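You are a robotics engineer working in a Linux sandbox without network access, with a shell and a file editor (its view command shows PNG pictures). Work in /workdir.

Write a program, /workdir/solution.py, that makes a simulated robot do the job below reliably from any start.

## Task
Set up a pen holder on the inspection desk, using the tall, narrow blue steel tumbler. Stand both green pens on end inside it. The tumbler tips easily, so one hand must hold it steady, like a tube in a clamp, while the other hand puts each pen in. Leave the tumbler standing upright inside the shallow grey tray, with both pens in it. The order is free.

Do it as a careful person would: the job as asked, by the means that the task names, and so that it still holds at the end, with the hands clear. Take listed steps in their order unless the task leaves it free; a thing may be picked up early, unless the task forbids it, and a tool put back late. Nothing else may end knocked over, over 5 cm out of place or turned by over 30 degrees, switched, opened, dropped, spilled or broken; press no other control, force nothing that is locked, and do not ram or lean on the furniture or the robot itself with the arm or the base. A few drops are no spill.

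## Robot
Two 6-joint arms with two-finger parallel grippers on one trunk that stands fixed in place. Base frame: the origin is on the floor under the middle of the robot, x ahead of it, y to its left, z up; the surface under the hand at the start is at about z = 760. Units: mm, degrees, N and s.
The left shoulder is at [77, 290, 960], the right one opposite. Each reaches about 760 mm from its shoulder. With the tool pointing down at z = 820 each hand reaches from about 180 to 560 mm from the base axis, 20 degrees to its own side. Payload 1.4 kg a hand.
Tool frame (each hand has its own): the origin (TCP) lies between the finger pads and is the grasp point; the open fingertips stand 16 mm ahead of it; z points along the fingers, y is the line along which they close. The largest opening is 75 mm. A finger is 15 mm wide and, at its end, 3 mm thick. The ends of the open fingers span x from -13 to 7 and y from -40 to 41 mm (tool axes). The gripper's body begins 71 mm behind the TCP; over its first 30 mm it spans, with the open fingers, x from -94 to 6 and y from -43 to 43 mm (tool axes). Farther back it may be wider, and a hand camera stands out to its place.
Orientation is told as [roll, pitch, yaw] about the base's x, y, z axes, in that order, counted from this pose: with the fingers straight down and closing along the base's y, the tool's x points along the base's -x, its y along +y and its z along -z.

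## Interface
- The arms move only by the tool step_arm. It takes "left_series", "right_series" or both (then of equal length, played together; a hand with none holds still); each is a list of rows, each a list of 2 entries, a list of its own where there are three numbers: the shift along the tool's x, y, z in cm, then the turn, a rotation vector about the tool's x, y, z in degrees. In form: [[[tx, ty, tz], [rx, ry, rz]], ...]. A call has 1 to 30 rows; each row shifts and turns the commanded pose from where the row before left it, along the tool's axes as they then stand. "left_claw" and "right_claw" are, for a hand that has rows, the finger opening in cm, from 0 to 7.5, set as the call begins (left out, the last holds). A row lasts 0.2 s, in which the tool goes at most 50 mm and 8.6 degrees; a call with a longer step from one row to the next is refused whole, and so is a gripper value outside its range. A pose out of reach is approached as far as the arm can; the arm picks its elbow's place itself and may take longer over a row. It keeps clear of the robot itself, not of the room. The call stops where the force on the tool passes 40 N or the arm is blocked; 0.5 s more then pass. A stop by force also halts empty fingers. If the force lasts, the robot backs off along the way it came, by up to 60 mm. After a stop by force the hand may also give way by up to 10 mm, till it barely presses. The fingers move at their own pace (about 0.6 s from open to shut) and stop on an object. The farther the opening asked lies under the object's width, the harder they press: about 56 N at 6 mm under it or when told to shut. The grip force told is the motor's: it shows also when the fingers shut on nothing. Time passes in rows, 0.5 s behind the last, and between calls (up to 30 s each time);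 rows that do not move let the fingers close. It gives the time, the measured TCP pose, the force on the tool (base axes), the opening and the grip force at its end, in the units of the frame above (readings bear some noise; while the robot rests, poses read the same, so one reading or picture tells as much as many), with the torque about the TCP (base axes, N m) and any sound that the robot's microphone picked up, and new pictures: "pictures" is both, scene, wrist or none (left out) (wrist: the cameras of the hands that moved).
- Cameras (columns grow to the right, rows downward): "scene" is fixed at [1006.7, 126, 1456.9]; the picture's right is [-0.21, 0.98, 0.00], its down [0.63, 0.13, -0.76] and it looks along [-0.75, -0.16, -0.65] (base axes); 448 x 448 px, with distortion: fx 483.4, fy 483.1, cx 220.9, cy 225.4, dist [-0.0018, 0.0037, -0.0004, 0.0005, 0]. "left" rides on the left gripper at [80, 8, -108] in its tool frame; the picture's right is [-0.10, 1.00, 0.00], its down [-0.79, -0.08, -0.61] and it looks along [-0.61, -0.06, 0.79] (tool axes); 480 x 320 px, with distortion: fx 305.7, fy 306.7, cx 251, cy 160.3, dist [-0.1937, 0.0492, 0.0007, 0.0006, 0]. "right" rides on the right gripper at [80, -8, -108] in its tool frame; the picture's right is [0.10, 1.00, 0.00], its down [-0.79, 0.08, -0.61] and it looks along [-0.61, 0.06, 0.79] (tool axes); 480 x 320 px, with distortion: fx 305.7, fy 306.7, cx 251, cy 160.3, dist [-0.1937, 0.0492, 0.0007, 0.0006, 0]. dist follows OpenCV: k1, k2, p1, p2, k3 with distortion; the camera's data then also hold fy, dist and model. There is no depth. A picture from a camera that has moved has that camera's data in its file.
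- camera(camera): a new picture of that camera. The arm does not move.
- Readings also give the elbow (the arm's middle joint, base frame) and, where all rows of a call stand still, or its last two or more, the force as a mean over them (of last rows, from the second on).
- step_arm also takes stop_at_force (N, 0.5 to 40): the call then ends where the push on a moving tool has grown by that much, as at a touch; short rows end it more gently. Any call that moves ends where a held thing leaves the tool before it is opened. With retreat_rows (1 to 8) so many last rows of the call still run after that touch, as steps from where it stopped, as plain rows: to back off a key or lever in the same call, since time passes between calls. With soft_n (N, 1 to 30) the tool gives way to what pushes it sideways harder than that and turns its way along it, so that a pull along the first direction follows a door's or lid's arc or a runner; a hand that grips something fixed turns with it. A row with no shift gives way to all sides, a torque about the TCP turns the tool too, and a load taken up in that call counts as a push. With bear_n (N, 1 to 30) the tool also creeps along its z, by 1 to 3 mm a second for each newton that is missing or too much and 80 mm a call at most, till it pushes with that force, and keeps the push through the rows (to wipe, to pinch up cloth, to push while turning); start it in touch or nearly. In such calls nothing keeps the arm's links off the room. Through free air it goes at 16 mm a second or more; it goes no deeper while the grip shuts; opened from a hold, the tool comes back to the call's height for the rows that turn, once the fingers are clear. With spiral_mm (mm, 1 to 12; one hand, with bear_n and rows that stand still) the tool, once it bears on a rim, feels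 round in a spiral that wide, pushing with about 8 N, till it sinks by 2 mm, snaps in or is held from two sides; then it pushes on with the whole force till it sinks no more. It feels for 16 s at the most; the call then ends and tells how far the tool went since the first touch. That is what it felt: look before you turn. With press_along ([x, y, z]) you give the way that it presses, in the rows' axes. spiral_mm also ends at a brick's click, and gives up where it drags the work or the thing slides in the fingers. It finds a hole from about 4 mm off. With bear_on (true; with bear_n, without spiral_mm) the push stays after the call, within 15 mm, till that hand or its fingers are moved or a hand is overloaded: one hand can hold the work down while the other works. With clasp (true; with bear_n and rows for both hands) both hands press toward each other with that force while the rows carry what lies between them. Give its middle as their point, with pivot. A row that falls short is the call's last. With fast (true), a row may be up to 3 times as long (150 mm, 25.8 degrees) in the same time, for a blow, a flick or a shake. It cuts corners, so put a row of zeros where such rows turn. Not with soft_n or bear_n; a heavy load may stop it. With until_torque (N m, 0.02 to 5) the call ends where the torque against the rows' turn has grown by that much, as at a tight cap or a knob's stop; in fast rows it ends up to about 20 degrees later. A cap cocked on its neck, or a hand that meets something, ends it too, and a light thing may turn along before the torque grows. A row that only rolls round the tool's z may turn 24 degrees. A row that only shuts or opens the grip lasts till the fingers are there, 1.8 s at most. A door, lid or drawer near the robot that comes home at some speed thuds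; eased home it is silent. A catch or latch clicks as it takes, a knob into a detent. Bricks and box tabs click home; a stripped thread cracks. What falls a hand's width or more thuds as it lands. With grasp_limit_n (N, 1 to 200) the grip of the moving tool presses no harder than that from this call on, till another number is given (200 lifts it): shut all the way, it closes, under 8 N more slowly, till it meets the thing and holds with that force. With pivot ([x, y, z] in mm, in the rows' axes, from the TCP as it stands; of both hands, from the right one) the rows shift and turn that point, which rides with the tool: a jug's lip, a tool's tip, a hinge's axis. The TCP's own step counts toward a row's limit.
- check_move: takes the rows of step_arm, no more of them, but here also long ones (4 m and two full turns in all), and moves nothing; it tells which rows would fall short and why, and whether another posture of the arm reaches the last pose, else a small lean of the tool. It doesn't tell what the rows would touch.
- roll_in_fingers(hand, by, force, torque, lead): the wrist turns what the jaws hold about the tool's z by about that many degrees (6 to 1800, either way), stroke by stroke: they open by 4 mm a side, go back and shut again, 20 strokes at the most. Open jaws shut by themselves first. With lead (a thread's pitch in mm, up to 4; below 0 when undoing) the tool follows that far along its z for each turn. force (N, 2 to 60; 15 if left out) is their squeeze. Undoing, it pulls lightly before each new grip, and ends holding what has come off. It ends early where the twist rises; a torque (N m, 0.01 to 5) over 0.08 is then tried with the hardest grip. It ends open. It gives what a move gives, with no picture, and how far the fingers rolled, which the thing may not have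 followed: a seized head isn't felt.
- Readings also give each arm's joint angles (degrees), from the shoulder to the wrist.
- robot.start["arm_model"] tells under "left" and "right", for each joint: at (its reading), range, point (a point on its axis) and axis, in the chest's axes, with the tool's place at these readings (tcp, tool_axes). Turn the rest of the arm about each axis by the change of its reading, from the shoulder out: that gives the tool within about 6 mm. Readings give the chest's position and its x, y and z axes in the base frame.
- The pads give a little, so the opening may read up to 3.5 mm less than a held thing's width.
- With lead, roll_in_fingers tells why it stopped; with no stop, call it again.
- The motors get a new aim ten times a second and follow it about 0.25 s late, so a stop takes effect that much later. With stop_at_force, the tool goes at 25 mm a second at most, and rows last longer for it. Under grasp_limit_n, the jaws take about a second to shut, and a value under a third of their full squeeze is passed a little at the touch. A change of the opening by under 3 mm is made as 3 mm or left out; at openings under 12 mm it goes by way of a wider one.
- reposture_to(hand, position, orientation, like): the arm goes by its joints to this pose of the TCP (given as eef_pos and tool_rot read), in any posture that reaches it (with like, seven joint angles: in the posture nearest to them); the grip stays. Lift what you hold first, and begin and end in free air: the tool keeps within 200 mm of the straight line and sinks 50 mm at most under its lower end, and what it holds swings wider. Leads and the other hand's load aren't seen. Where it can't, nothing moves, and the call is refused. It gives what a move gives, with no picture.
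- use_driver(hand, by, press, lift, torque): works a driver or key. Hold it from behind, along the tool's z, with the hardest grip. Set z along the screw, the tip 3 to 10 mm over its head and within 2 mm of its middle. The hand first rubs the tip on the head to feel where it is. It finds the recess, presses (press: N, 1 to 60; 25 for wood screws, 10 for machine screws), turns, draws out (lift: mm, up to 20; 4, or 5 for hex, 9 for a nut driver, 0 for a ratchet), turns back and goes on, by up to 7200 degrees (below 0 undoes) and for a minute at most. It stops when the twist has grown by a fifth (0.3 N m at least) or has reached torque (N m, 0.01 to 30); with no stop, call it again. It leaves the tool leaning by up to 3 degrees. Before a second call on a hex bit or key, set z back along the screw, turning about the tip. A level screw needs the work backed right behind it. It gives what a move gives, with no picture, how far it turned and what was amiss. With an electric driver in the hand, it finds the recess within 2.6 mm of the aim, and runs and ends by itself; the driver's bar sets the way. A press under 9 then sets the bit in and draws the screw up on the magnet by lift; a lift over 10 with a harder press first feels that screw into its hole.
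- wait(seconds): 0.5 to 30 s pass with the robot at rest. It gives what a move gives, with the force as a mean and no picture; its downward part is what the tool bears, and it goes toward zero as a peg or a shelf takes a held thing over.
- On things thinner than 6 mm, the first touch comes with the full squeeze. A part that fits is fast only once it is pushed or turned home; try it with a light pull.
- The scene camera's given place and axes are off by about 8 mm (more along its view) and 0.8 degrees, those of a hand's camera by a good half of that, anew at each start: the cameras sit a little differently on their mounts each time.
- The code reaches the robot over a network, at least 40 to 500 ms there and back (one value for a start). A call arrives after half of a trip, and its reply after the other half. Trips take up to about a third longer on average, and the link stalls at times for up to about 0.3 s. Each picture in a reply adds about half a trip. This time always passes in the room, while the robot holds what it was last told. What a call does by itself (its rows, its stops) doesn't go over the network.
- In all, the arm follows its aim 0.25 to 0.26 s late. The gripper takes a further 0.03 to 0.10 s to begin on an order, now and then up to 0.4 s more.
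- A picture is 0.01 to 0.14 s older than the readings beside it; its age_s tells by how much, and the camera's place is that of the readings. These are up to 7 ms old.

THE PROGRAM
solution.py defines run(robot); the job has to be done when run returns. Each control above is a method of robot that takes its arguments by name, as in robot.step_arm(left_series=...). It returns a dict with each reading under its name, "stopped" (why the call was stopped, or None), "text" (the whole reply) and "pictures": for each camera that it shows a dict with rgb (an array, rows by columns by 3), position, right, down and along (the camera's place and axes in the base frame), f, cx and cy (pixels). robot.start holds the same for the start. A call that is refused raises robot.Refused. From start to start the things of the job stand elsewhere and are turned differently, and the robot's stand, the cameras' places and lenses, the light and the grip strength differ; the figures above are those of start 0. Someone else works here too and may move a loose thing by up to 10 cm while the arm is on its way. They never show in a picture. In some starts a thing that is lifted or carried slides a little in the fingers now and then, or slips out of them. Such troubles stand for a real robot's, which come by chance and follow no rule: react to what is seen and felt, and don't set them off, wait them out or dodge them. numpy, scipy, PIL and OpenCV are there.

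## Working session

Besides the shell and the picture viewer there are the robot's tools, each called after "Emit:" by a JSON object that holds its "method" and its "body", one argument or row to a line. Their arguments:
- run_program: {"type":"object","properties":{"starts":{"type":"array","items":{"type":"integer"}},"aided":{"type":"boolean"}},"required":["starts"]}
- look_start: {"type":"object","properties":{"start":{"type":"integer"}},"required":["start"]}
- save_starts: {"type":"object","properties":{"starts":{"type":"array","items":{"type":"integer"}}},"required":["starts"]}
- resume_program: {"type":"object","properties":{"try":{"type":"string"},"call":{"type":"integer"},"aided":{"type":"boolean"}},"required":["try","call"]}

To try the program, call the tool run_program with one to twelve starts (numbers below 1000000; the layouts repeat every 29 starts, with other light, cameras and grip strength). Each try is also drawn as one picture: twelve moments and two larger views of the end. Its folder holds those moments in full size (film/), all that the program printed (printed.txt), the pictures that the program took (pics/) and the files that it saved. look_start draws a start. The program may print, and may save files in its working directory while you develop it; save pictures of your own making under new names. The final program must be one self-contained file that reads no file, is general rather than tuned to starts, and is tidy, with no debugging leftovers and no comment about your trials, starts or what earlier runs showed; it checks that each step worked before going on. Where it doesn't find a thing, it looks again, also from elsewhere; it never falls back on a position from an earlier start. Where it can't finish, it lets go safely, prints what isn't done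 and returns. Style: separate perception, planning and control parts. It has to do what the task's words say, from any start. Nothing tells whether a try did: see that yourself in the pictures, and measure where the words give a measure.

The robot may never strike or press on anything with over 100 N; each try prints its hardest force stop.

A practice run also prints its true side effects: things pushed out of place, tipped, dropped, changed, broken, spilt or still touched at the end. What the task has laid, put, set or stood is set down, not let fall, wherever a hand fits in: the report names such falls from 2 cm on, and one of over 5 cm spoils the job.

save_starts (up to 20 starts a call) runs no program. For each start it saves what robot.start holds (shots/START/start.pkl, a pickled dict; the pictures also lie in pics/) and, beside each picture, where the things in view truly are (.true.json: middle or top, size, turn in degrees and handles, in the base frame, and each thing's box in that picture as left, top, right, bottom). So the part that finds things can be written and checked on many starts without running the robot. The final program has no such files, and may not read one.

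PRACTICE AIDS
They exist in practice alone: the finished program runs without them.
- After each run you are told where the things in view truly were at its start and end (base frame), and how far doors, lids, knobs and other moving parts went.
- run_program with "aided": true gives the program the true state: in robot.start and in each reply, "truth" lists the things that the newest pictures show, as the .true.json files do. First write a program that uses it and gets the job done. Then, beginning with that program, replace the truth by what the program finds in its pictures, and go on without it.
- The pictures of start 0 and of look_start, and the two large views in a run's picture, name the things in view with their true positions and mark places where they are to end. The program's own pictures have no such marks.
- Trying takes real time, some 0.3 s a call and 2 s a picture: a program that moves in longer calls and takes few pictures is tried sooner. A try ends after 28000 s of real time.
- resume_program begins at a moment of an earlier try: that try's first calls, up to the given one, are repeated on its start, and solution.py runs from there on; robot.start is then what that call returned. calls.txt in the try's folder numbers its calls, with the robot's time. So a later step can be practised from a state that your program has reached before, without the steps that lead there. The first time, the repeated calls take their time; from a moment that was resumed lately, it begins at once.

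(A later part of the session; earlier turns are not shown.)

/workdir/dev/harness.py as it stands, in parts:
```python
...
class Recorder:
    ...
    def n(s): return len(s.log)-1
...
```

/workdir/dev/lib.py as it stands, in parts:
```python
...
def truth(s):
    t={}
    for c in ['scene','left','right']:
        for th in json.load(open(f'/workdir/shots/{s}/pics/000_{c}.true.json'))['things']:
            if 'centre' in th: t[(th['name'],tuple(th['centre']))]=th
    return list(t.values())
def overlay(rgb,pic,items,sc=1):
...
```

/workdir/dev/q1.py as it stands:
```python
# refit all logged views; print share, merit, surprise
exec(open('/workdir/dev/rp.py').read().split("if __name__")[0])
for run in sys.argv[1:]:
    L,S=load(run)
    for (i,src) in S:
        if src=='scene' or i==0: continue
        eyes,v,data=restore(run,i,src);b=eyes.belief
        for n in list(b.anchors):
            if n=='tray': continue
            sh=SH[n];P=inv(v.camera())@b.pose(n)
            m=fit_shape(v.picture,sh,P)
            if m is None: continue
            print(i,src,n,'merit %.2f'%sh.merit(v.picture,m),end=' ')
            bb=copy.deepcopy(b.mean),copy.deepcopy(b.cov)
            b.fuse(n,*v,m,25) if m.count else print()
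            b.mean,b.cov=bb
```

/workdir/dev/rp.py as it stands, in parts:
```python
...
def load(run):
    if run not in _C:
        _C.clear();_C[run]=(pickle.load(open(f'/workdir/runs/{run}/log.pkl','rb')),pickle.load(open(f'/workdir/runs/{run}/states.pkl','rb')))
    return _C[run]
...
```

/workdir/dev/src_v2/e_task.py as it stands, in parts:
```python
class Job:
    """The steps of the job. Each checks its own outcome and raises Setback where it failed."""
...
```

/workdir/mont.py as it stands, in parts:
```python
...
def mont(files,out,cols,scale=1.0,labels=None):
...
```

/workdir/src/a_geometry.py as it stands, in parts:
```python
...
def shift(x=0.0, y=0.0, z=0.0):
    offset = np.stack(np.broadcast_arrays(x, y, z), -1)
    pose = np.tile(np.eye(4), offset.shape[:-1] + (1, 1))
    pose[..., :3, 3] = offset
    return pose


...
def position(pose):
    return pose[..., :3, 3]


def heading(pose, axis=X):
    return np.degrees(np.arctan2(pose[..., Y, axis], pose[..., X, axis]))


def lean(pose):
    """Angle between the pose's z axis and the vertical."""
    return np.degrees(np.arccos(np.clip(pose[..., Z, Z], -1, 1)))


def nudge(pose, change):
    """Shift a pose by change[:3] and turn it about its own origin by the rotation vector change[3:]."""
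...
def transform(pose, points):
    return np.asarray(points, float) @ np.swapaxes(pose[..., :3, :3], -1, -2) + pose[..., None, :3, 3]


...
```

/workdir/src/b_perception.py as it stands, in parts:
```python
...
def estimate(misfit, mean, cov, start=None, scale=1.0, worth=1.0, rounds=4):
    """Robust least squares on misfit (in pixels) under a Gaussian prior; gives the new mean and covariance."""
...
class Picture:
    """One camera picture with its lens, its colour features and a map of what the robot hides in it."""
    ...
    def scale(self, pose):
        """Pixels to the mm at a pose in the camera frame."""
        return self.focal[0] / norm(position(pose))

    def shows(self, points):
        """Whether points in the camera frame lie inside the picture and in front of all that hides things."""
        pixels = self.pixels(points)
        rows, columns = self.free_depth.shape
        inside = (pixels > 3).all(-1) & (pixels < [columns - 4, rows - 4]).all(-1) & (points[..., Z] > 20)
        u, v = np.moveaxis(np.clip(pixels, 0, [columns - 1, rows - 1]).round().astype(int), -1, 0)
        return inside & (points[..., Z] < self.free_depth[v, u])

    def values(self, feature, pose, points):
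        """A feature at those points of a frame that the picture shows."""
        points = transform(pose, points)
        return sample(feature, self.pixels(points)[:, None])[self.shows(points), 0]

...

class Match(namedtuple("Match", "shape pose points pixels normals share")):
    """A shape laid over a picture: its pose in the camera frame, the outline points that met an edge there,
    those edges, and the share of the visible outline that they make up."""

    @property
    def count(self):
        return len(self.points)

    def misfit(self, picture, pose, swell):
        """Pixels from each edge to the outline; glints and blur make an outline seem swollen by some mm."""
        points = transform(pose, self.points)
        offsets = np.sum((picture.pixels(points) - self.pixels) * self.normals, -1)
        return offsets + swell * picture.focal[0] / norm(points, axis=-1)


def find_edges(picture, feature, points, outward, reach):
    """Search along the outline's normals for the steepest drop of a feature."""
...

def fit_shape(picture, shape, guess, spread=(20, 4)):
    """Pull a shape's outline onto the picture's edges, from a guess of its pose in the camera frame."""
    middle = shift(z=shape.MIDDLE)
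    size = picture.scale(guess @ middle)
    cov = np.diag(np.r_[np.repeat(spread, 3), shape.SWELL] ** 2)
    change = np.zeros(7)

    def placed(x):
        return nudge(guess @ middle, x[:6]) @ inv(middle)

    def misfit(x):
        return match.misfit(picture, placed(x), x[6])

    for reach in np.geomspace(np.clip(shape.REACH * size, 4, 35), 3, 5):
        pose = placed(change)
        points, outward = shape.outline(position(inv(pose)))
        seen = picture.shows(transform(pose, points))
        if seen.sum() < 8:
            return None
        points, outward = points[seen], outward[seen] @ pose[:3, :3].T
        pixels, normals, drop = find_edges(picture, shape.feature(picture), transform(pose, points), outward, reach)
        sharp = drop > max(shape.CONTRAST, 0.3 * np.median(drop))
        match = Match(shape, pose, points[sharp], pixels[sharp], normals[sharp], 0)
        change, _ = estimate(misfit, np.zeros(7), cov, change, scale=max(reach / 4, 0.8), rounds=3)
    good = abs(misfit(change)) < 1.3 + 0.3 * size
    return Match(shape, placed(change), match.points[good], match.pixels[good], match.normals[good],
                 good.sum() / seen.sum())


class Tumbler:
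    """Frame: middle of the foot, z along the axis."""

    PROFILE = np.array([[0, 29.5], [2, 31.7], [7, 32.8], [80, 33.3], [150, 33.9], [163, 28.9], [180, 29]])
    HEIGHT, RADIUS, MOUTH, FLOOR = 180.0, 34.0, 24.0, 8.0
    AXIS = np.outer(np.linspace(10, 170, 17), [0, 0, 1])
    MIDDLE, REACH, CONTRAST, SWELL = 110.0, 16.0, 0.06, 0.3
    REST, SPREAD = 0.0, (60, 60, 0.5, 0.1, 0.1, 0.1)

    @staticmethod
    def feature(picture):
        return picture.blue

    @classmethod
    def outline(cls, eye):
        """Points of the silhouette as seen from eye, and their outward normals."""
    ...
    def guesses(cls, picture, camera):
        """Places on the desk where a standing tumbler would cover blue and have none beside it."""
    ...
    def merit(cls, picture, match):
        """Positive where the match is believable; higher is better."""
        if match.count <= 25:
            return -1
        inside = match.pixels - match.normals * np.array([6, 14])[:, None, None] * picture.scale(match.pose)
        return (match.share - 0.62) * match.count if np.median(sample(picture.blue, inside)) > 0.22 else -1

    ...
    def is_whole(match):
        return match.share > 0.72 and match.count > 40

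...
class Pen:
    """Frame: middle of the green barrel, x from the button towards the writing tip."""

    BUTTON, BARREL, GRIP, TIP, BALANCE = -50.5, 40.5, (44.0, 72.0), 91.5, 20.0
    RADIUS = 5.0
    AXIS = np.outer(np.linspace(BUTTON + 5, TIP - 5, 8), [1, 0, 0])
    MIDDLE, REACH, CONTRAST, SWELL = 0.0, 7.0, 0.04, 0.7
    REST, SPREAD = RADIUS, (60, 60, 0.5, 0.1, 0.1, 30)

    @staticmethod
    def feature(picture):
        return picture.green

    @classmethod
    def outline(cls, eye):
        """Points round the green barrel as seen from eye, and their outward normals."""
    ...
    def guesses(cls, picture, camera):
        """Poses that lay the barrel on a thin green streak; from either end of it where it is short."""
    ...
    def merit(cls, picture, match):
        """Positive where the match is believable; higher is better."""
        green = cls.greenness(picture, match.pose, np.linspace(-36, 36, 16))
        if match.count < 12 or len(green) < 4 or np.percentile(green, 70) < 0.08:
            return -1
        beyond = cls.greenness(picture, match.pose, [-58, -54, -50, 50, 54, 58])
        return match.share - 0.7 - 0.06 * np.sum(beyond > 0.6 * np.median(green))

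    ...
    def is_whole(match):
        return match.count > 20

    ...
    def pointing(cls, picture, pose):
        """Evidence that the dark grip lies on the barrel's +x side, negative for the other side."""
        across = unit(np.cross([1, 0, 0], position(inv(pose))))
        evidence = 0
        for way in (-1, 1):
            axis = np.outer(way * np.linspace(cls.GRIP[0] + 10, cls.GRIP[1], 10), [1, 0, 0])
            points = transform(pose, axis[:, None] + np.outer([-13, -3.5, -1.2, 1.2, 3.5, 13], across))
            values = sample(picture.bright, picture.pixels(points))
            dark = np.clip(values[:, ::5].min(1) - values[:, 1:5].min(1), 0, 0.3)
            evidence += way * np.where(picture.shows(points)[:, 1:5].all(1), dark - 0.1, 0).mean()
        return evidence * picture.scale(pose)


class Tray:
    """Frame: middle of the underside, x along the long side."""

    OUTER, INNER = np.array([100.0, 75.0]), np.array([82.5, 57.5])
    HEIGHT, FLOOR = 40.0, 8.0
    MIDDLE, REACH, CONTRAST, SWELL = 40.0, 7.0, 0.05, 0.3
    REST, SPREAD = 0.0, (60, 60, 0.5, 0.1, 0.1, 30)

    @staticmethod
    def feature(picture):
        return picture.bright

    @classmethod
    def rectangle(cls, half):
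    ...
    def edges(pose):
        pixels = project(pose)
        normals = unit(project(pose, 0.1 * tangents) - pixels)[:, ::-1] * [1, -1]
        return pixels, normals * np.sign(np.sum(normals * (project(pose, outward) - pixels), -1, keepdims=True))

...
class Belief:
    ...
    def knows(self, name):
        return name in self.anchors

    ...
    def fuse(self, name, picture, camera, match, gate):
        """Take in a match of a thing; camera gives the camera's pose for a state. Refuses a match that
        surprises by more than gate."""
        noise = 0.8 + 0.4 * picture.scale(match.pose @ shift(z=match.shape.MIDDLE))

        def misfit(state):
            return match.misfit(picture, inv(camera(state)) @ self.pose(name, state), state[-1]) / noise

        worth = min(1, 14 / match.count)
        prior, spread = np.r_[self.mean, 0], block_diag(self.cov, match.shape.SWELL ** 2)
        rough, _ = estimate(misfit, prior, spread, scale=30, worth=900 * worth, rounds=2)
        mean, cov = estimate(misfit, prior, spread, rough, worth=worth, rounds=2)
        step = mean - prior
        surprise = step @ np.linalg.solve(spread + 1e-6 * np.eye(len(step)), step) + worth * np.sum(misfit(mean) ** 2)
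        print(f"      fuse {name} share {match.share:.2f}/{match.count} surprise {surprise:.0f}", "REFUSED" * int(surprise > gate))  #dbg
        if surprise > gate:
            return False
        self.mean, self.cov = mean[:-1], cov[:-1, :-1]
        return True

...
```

```bash
cd /workdir && python3 dev/rp.py 008_start0 3 1.2 40 47 103 106 109 56 pen tumbler
```

```text
40 pen 1 share 0.81/29 merit 0.05 [ -9.6   3.4 -11.   -1.7   0.2   0.2]
47 pen 1 share 0.89/32 merit 0.19 [-0.9 -0.5 -6.5 -1.5  0.3  1.3]
103 pen 2 share 0.03/1 merit -1.00 [-0.6 -0.1  0.  -0.   0.  -0. ]
106 pen 2 share 0.89/32 merit 0.19 [-0.7 -3.  14.1 -0.5 -0.1  0.8]
109 pen 2 share 0.89/32 merit 0.19 [-1.3 -0.6 -8.1 -2.  -0.5  1.5]
56 tumbler share 0.80/43 merit 7.58 [-9.9 21.7 11.8  6.2 -0.3 -0.2]
56 pen 1 share 0.89/24 merit 0.19 [-0.5 -8.9  0.   0.5 -2.1  0.1]
```

View /workdir/pics/m1.png

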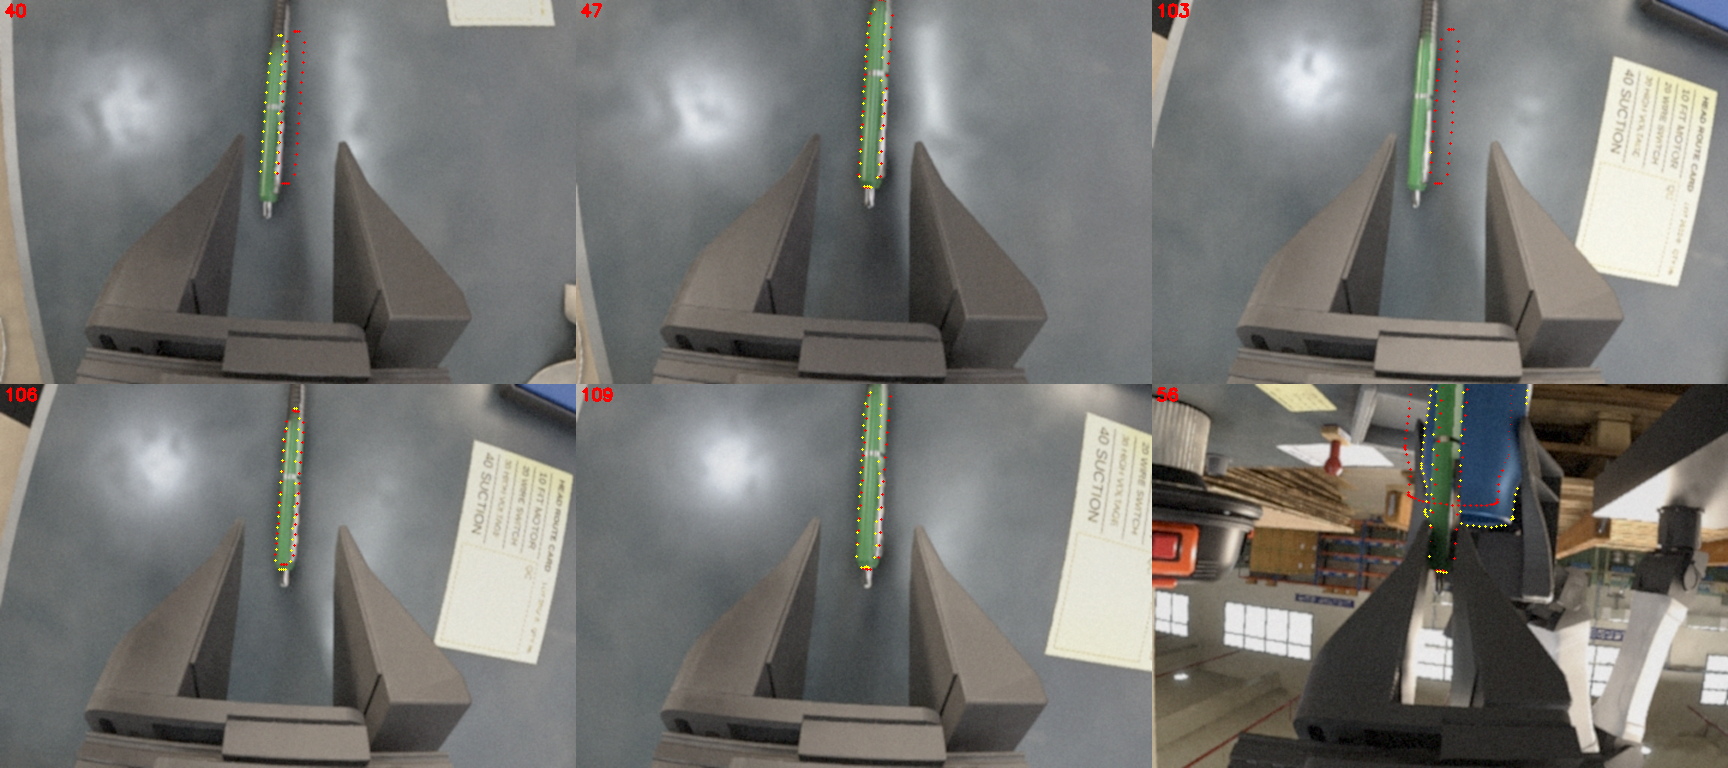

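```bash
cd /workdir && python3 - <<'EOF'
p='src/b_perception.py';s=open(p).read()
def rep(a,b,n=1):
    global s
    assert s.count(a)>=1,a
    if n==1: assert s.count(a)==1,a
    s=s.replace(a,b)
rep('''class Match(namedtuple("Match", "shape pose points pixels normals share")):
    """A shape laid over a picture: its pose in the camera frame, the outline points that met an edge there,
    those edges, and the share of the visible outline that they make up."""
''','''class Match(namedtuple("Match", "shape pose share points play pixels normals")):
    """A shape laid over a picture: its pose in the camera frame, the share of its visible outline that met an
    edge there, those points of the outline with the play in each, and the edges."""
''')
rep('''        """Pixels from each edge to the outline; glints and blur make an outline seem swollen by some mm."""
        points = transform(pose, self.points)
        offsets = np.sum((picture.pixels(points) - self.pixels) * self.normals, -1)
        return offsets + swell * picture.focal[0] / norm(points, axis=-1)
''','''        """Pixels from each edge to the outline. Glints and blur make a shape seem to swell or shrink along its
        three axes; swell tells by how many times its play."""
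        points = transform(pose, self.points)
        offsets = np.sum((picture.pixels(points) - self.pixels) * self.normals, -1)
        return offsets + self.play @ swell * picture.focal[0] / norm(points, axis=-1)

    def keeping(self, mask):
        return Match(self.shape, self.pose, self.share * mask.mean(), *[values[mask] for values in self[3:]])
''')
a=s.index('def fit_shape');b=s.index('class Tumbler:')
s=s[:a]+'''def fit_shape(picture, shape, guess):
    """Pull a shape's outline onto the picture's edges, from a guess of its pose in the camera frame."""
    middle = shift(z=shape.MIDDLE)
    size = picture.scale(guess @ middle)
    cov, change = np.diag(np.repeat([20.0, 4.0, 1.0], 3) ** 2), np.zeros(9)

    def placed(x):
        return nudge(guess @ middle, x[:6]) @ inv(middle)

    def misfit(x):
        return match.misfit(picture, placed(x), x[6:])

    for reach in np.geomspace(np.clip(shape.REACH * size, 4, 35), 3, 5):
        pose = placed(change)
        points, outward = shape.outline(position(inv(pose)))
        seen = picture.shows(transform(pose, points))
        if seen.sum() < 8:
            return None
        points, outward = points[seen], outward[seen]
        pixels, normals, drop = find_edges(picture, shape.feature(picture), transform(pose, points),
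                                           outward @ pose[:3, :3].T, reach)
        match = Match(shape, pose, 1.0, points, outward ** 2 * shape.PLAY, pixels, normals)
        match = match.keeping(drop > max(shape.CONTRAST, 0.3 * np.median(drop)))
        if match.count < 8:
            return None
        change, _ = estimate(misfit, np.zeros(9), cov, change, scale=max(reach / 4, 0.8), rounds=3)
    return match._replace(pose=placed(change)).keeping(abs(misfit(change)) < 1.2 + min(shape.PLAY) * size)


'''+s[b:]
rep("MIDDLE, REACH, CONTRAST, SWELL = 110.0, 16.0, 0.06, 0.3","MIDDLE, REACH, CONTRAST, PLAY = 110.0, 16.0, 0.06, (0.4, 0.4, 0.4)")
rep("MIDDLE, REACH, CONTRAST, SWELL = 0.0, 7.0, 0.04, 0.7","MIDDLE, REACH, CONTRAST, PLAY = 0.0, 7.0, 0.04, (2.0, 0.7, 0.7)")
rep("MIDDLE, REACH, CONTRAST, SWELL = 40.0, 7.0, 0.05, 0.3","MIDDLE, REACH, CONTRAST, PLAY = 40.0, 7.0, 0.05, (0.4, 0.4, 0.4)")
rep("self.pose(name, state), state[-1]) / noise","self.pose(name, state), state[-3:]) / noise")
rep("np.r_[self.mean, 0], block_diag(self.cov, match.shape.SWELL ** 2)","np.r_[self.mean, 0, 0, 0], block_diag(self.cov, np.eye(3))")
rep("mean[:-1], cov[:-1, :-1]","mean[:-3], cov[:-3, :-3]")
rep('''            points = transform(pose, axis[:, None] + np.outer([-13, -3.5, -1.2, 1.2, 3.5, 13], across))
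''','''            points = transform(pose, axis[:, None] + np.outer([-beside, -3.5, -1.2, 1.2, 3.5, beside], across))
''')
rep('''        evidence = 0
        for way''','''        evidence, beside = 0, cls.RADIUS + 0.5 + 4 / picture.scale(pose)
        for way''')
open(p,'w').write(s)
EOF
cat > dev/p5.py <<'EOF'
# start survey against truth
exec(open('/workdir/dev/lib.py').read())
import builtins
_p=builtins.print
def print(*a,**k):
    if not (a and isinstance(a[0],str) and a[0].startswith(' ')): _p(*a,**k)
for s in (map(int,sys.argv[1:]) if sys.argv[1:] else range(40)):
    class R: start=pickle.load(open(f'/workdir/shots/{s}/start.pkl','rb'))
    j=Job(R);b=j.belief;T=truth(s);out=[]
    for n,tn in(('tumbler','steel tumbler'),('tray','sample tray'),('pen 1','pen'),('pen 2','pen')):
        if not b.knows(n): out.append(n+' MISSING');continue
        P=b.pose(n)@(shift(20.5) if 'pen' in n else np.eye(4))
        t=min((t for t in T if t['name']==tn),key=lambda t:norm(np.array(t['centre'][:2])-P[:2,3]))
        e=P[:2,3]-t['centre'][:2];dy=(heading(P)-t['yaw']+180)%360-180
        out.append(f"{n[:4]} {norm(e):3.0f}"+(f" {dy:4.0f} p{j.eyes.pointing[n]:.2f}" if 'pen' in n else f" {(dy+90)%180-90:3.0f}" if n=='tray' else ''))
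    print(s,*out,sep=' | ')
EOF
python3 dev/q1.py 008_start0 | grep -v tumbler | awk '{printf "%s %s %s %s %s; ",$1,$6,$11,$13,$14}'; echo; python3 dev/p5.py
```

```text
5 0.30 1.00/36 2 ; 5 0.19 0.89/32 7 ; 18 0.30 1.00/20 3 ; 18 0.27 0.97/35 5 ; 22 0.30 1.00/28 4 ; 22 0.30 1.00/31 5 ; 27 0.19 0.89/32 3 ; 27 0.26 0.96/25 2 ; 40 0.05 0.81/29 4 ; 43 0.24 0.94/34 4 ; 47 0.24 0.94/34 4 ; 51 0.27 0.97/29 4 ; 56 0.15 0.85/23 5 ; 67 -0.16 0.54/15 44 REFUSED; 70 -0.21 0.67/20 17 ; 77 -1.00 0.33/9 11 ; 83 0.30 1.00/36 4 ; 87 0.30 1.00/36 2 ; 91 0.27 0.97/35 2 ; 106 0.24 0.94/34 6 ; 109 0.24 0.94/34 7 ; 113 0.27 0.97/35 5 ; 116 0.30 1.00/32 5 ; 120 0.30 1.00/28 6 ; 125 0.24 0.94/34 5 ; 129 0.16 0.86/31 4 ; 134 0.23 0.93/28 4 ; 139 0.19 0.89/24 2 ; 150 0.03 0.73/22 19 ; 153 -0.33 0.55/16 12 ; 158 -1.00 0.20/6 19 ; 
0 | tumb   7 | tray   6  -0 | pen    7   -1 p0.21 | pen    5   -2 p0.30
1 | tumb   4 | tray   5  -1 | pen    7   -1 p0.22 | pen    7   -1 p0.30
2 | tumb   4 | tray   3   0 | pen    4    0 p0.30 | pen    5    1 p0.30
3 | tumb   5 | tray   2   1 | pen    4   -0 p0.30 | pen    5    0 p0.23
4 | tumb   6 | tray   6   0 | pen    5   -0 p0.30 | pen    6   -1 p0.30
5 | tumb  10 | tray   7  -0 | pen    8   -0 p0.30 | pen    9    0 p0.30
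6 | tumb  10 | tray  14   2 | pen    7    1 p0.27 | pen   11    2 p0.30
7 | tumb   5 | tray   6  -1 | pen    5   -0 p0.30 | pen    4   -1 p0.30
8 | tumb   4 | tray   7   1 | pen    7    0 p0.15 | pen    6   -1 p0.28
9 | tumb   8 | tray  11  -1 | pen   11   -2 p0.30 | pen    7   -1 p0.30
10 | tumb   5 | tray   6   0 | pen    4   -1 p0.14 | pen    5   -1 p0.28
11 | tumb   3 | tray   2  -0 | pen    5   -0 p0.29 | pen    2   -0 p0.30
12 | tumb   5 | tray   5   0 | pen    4    0 p0.30 | pen    5    0 p0.30
13 | tumb   3 | tray MISSING | pen    5   -1 p0.30 | pen    5    0 p0.30
14 | tumb   6 | tray  12   1 | pen    4    1 p0.30 | pen    3   -0 p0.30
15 | tumb   4 | tray MISSING | pen    4    0 p0.27 | pen    2    1 p0.17
16 | tumb   6 | tray MISSING | pen    5    0 p0.30 | pen    8   -1 p0.30
17 | tumb   8 | tray   7   0 | pen    5    0 p0.21 | pen    5    0 p0.30
18 | tumb   3 | tray   2  -1 | pen    4   -1 p0.30 | pen    4   -1 p0.30
19 | tumb   3 | tray MISSING | pen    4    0 p0.26 | pen    1   -1 p0.30
20 | tumb   1 | tray MISSING | pen    3    0 p0.20 | pen    2    1 p0.30
21 | tumb   6 | tray MISSING | pen    6   -2 p0.13 | pen   70    1 p0.10
22 | tumb   8 | tray  10   0 | pen    7    0 p0.28 | pen    6    0 p0.30
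23 | tumb   5 | tray   3   0 | pen    6   -1 p0.30 | pen    4   -1 p0.28
24 | tumb   6 | tray   2  -0 | pen    5   -1 p0.29 | pen    8   -2 p0.20
25 | tumb   9 | tray   5   1 | pen   11    1 p0.30 | pen   11   -1 p0.06
26 | tumb   2 | tray   2   0 | pen    2   -0 p0.30 | pen    2    1 p0.30
27 | tumb   7 | tray   5   0 | pen    5    0 p0.22 | pen    4   -1 p0.30
28 | tumb   2 | tray   1  -1 | pen    4   -1 p0.30 | pen    4   -1 p0.30
29 | tumb   2 | tray   1  -0 | pen    6   -0 p0.30 | pen    2   -2 p0.16
30 | tumb   3 | tray   7   0 | pen    0   -0 p0.22 | pen    3   -1 p0.28
31 | tumb   6 | tray   4  -1 | pen    6    0 p0.30 | pen    3    2 p0.29
32 | tumb   2 | tray   3   1 | pen    4   -0 p0.23 | pen    6   -1 p0.03
33 | tumb   2 | tray   1   0 | pen    2   -1 p0.30 | pen    1    0 p0.23
34 | tumb   9 | tray   8  -1 | pen    8   -1 p0.30 | pen    7    0 p0.30
35 | tumb   1 | tray   6  -1 | pen    6   -1 p0.20 | pen    3   -0 p0.27
36 | tumb   5 | tray MISSING | pen    4    1 p0.30 | pen    5   -0 p0.26
37 | tumb   9 | tray   6   1 | pen    8   -0 p0.30 | pen   10    0 p0.27
38 | tumb   9 | tray   9  -0 | pen    9   -1 p0.30 | pen    8   -1 p0.30
39 | tumb   5 | tray   7   1 | pen    5   -0 p0.28 | pen    5   -1 p0.19
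```

```bash
cd /workdir && cat > dev/s1.py <<'EOF'
exec(open('/workdir/dev/lib.py').read())
ims=[];lab=[]
for a in sys.argv[2:]:
    s,c=a.split(':');r=pickle.load(open(f'/workdir/shots/{s}/start.pkl','rb'))
    ims.append(np.ascontiguousarray(r['pictures'][c]['rgb'][...,::-1]));lab.append(a)
mont(ims,'/workdir/pics/m1.png',int(sys.argv[1]),1.0,lab)
EOF
python3 dev/s1.py 4 13:scene 15:scene 16:scene 19:scene 20:scene 21:scene 36:scene 21:right; cat > /tmp/t.py <<'EOF'
exec(open('/workdir/dev/lib.py').read())
class R: start=pickle.load(open(f'/workdir/shots/21/start.pkl','rb'))
j=Job(R);print([(t['name'],t['centre'],t['yaw']) for t in truth(21) if t['name'] in('pen','steel tumbler','sample tray')])
EOF
python3 /tmp/t.py
```

```text
  mount left [-3.6 -3.1 -3.2 -0.   0.1 -0.1] 0.9333333333333333
  mount right [ 1.1  0.4  4.8 -0.3 -0.1  0.1] 0.9888888888888889
      adopt tumbler [503.2 -87.6 760. ]
      fuse tumbler share 1.00/122 surprise 3 
      adopt pen 1 [ 591.  -108.3  765. ]
      fuse pen 1 share 1.00/36 surprise 2 
      adopt pen 2 [ 599.3 -365.4  765. ]
      fuse pen 2 share 1.00/36 surprise 1 
      pointing pen 1 0.13
      pointing pen 2 0.06
      gone pen 2
      adopt pen 2 [ 649.2 -478.5  765. ]
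      fuse pen 2 share 1.00/36 surprise 4 
      pointing pen 2 0.1
      fuse tumbler share 0.98/46 surprise 4 
[('steel tumbler', [498.0, -100.0, 850.0], -161.0), ('pen', [601.0, -345.0, 765.0], 84.0), ('pen', [590.0, -89.0, 765.0], 79.0), ('sample tray', [524.0, 271.0, 780.0], -81.0)]
```

View /workdir/pics/m1.png

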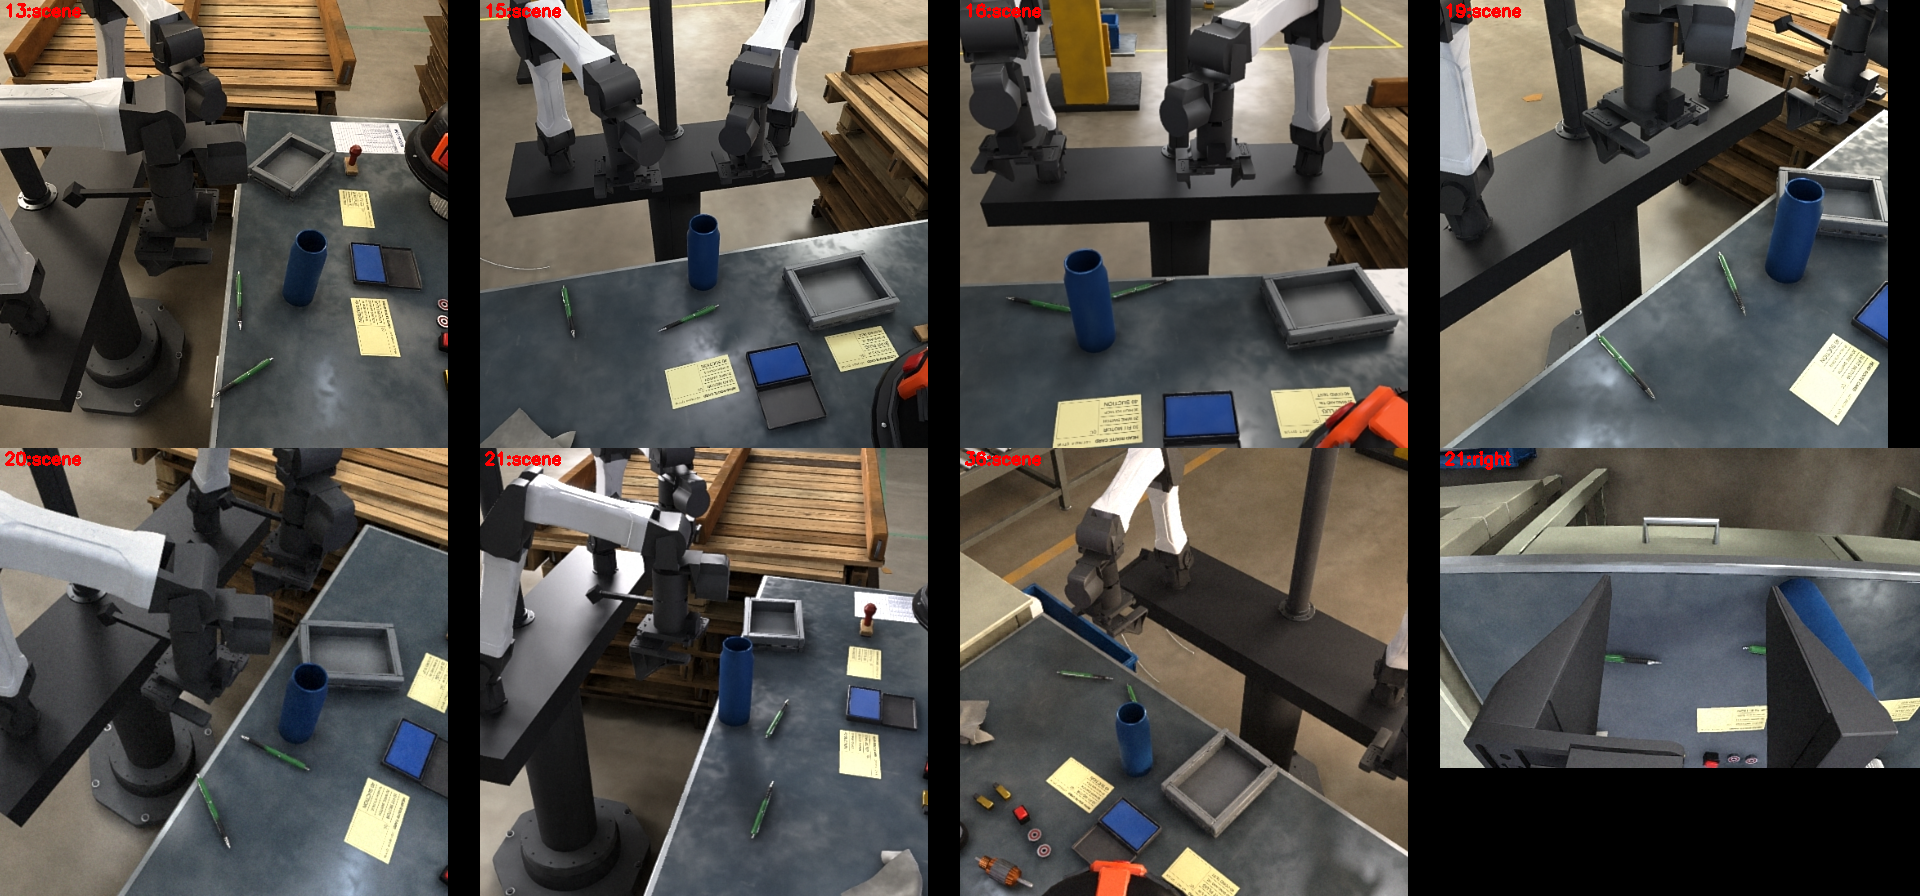

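```bash
cd /workdir && cat > /tmp/t.py <<'EOF'
exec(open('/workdir/dev/lib.py').read())
ims=[]
for s in (13,15,16,19,20,21,36,0):
    r=pickle.load(open(f'/workdir/shots/{s}/start.pkl','rb'));pic=Picture(r['pictures']['scene'])
    t=[t for t in truth(s) if t['name']=='sample tray'][0];print(s,t['centre'],t['yaw'])
    it=[]
    for g in Tray.guesses(pic,pic.pose):
        m=fit_shape(pic,Tray,inv(pic.pose)@g)
        if m is None: print('   none',position(g));continue
        print('  ',position(g),round(heading(g)),'%.2f'%m.share,m.count,'%.1f'%Tray.merit(pic,m),Tray.is_whole(m),position(pic.pose@m.pose),round(lean(pic.pose@m.pose)));it.append((Tray,m))
    im=overlay(r['pictures']['scene']['rgb'],pic,it[:1],3);c=(pic.pixels(transform(inv(pic.pose),[t['centre']]))[0]*3).astype(int)
    im=np.pad(im,((240,240),(240,240),(0,0)));ims.append(np.ascontiguousarray(im[c[1]:c[1]+480,c[0]:c[0]+480]))
mont(ims,'/workdir/pics/m1.png',4,1.0,[13,15,16,19,20,21,36,0])
EOF
python3 /tmp/t.py
```

```text
13 [544.0, 257.0, 780.0] 55.0
   [534. 250. 760.] 56 0.72 46 5.5 False [532.6 245.2 764.3] 1
   [738. -77. 760.] 176 0.72 46 -27.6 False [742.9 -60.1 737. ] 4
   [570. 259. 760.] 148 0.58 37 -0.8 False [570.2 266.  756.6] 4
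15 [527.0, 286.0, 780.0] -87.0
   [531. 280. 760.] 92 0.67 43 3.1 False [529.9 284.2 759.6] 1
   [723.  88. 760.] 0 0.94 60 -35.1 True [694.7 108.3 698.9] 4
   [555. 307. 760.] 0 0.56 36 -1.3 False [564.6 300.  774.4] 1
16 [411.0, 249.0, 780.0] 98.0
   [414. 247. 760.] 96 0.70 45 4.6 False [421.6 244.3 768.2] 0
   [261. -17. 760.] 0 0.55 35 -21.0 False [280.3 -20.8 775.9] 2
   [438. 283. 760.] 12 0.61 39 0.4 False [439.6 276.2 763.4] 4
19 [407.0, 255.0, 780.0] -144.0
   [429. 244. 760.] 36 0.77 49 -14.5 True [432.8 240.8 762.6] 1
   [291.  37. 760.] 92 0.80 51 -11.5 True [283.1  54.7 741. ] 2
   [261. 100. 760.] 0 0.75 48 -1.0 True [246.6 134.6 725.8] 5
20 [481.0, 186.0, 780.0] 28.0
   [489. 193. 760.] 28 0.75 48 7.2 False [489.7 192.6 762. ] 1
   [528. 184. 760.] 120 0.70 45 -1.0 False [523.9 180.2 763.9] 2
   [ 312. -251.  760.] 92 0.59 38 -10.3 False [ 315.8 -246.9  753.8] 3
21 [524.0, 271.0, 780.0] -81.0
   [534. 295. 760.] 96 0.95 61 -15.6 True [534.1 300.7 757.7] 1
   [534. 310. 760.] 100 0.94 60 -15.4 True [533.4 307.2 754. ] 1
   [546. 487. 760.] 92 0.72 46 -1.0 False [546.8 481.3 764.2] 2
36 [421.0, 128.0, 780.0] -3.0
   [399. 133. 760.] 0 0.98 63 17.3 True [374.4 128.  723.7] 9
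   [366. 301. 760.] 92 0.55 35 -20.7 False [388.6 310.5 793.4] 5
   [261. 139. 760.] 4 0.53 34 -15.6 False [260.2 138.6 756.3] 2
0 [451.0, 229.0, 780.0] 63.0
   [474. 238. 760.] 64 0.80 51 10.0 True [462.2 240.4 747.1] 1
   [486. 205. 760.] 152 0.66 42 -0.9 False [486.2 208.4 758.1] 5
   [510. 250. 760.] 156 0.66 42 -14.7 False [510.6 246.3 763.8] 1
```

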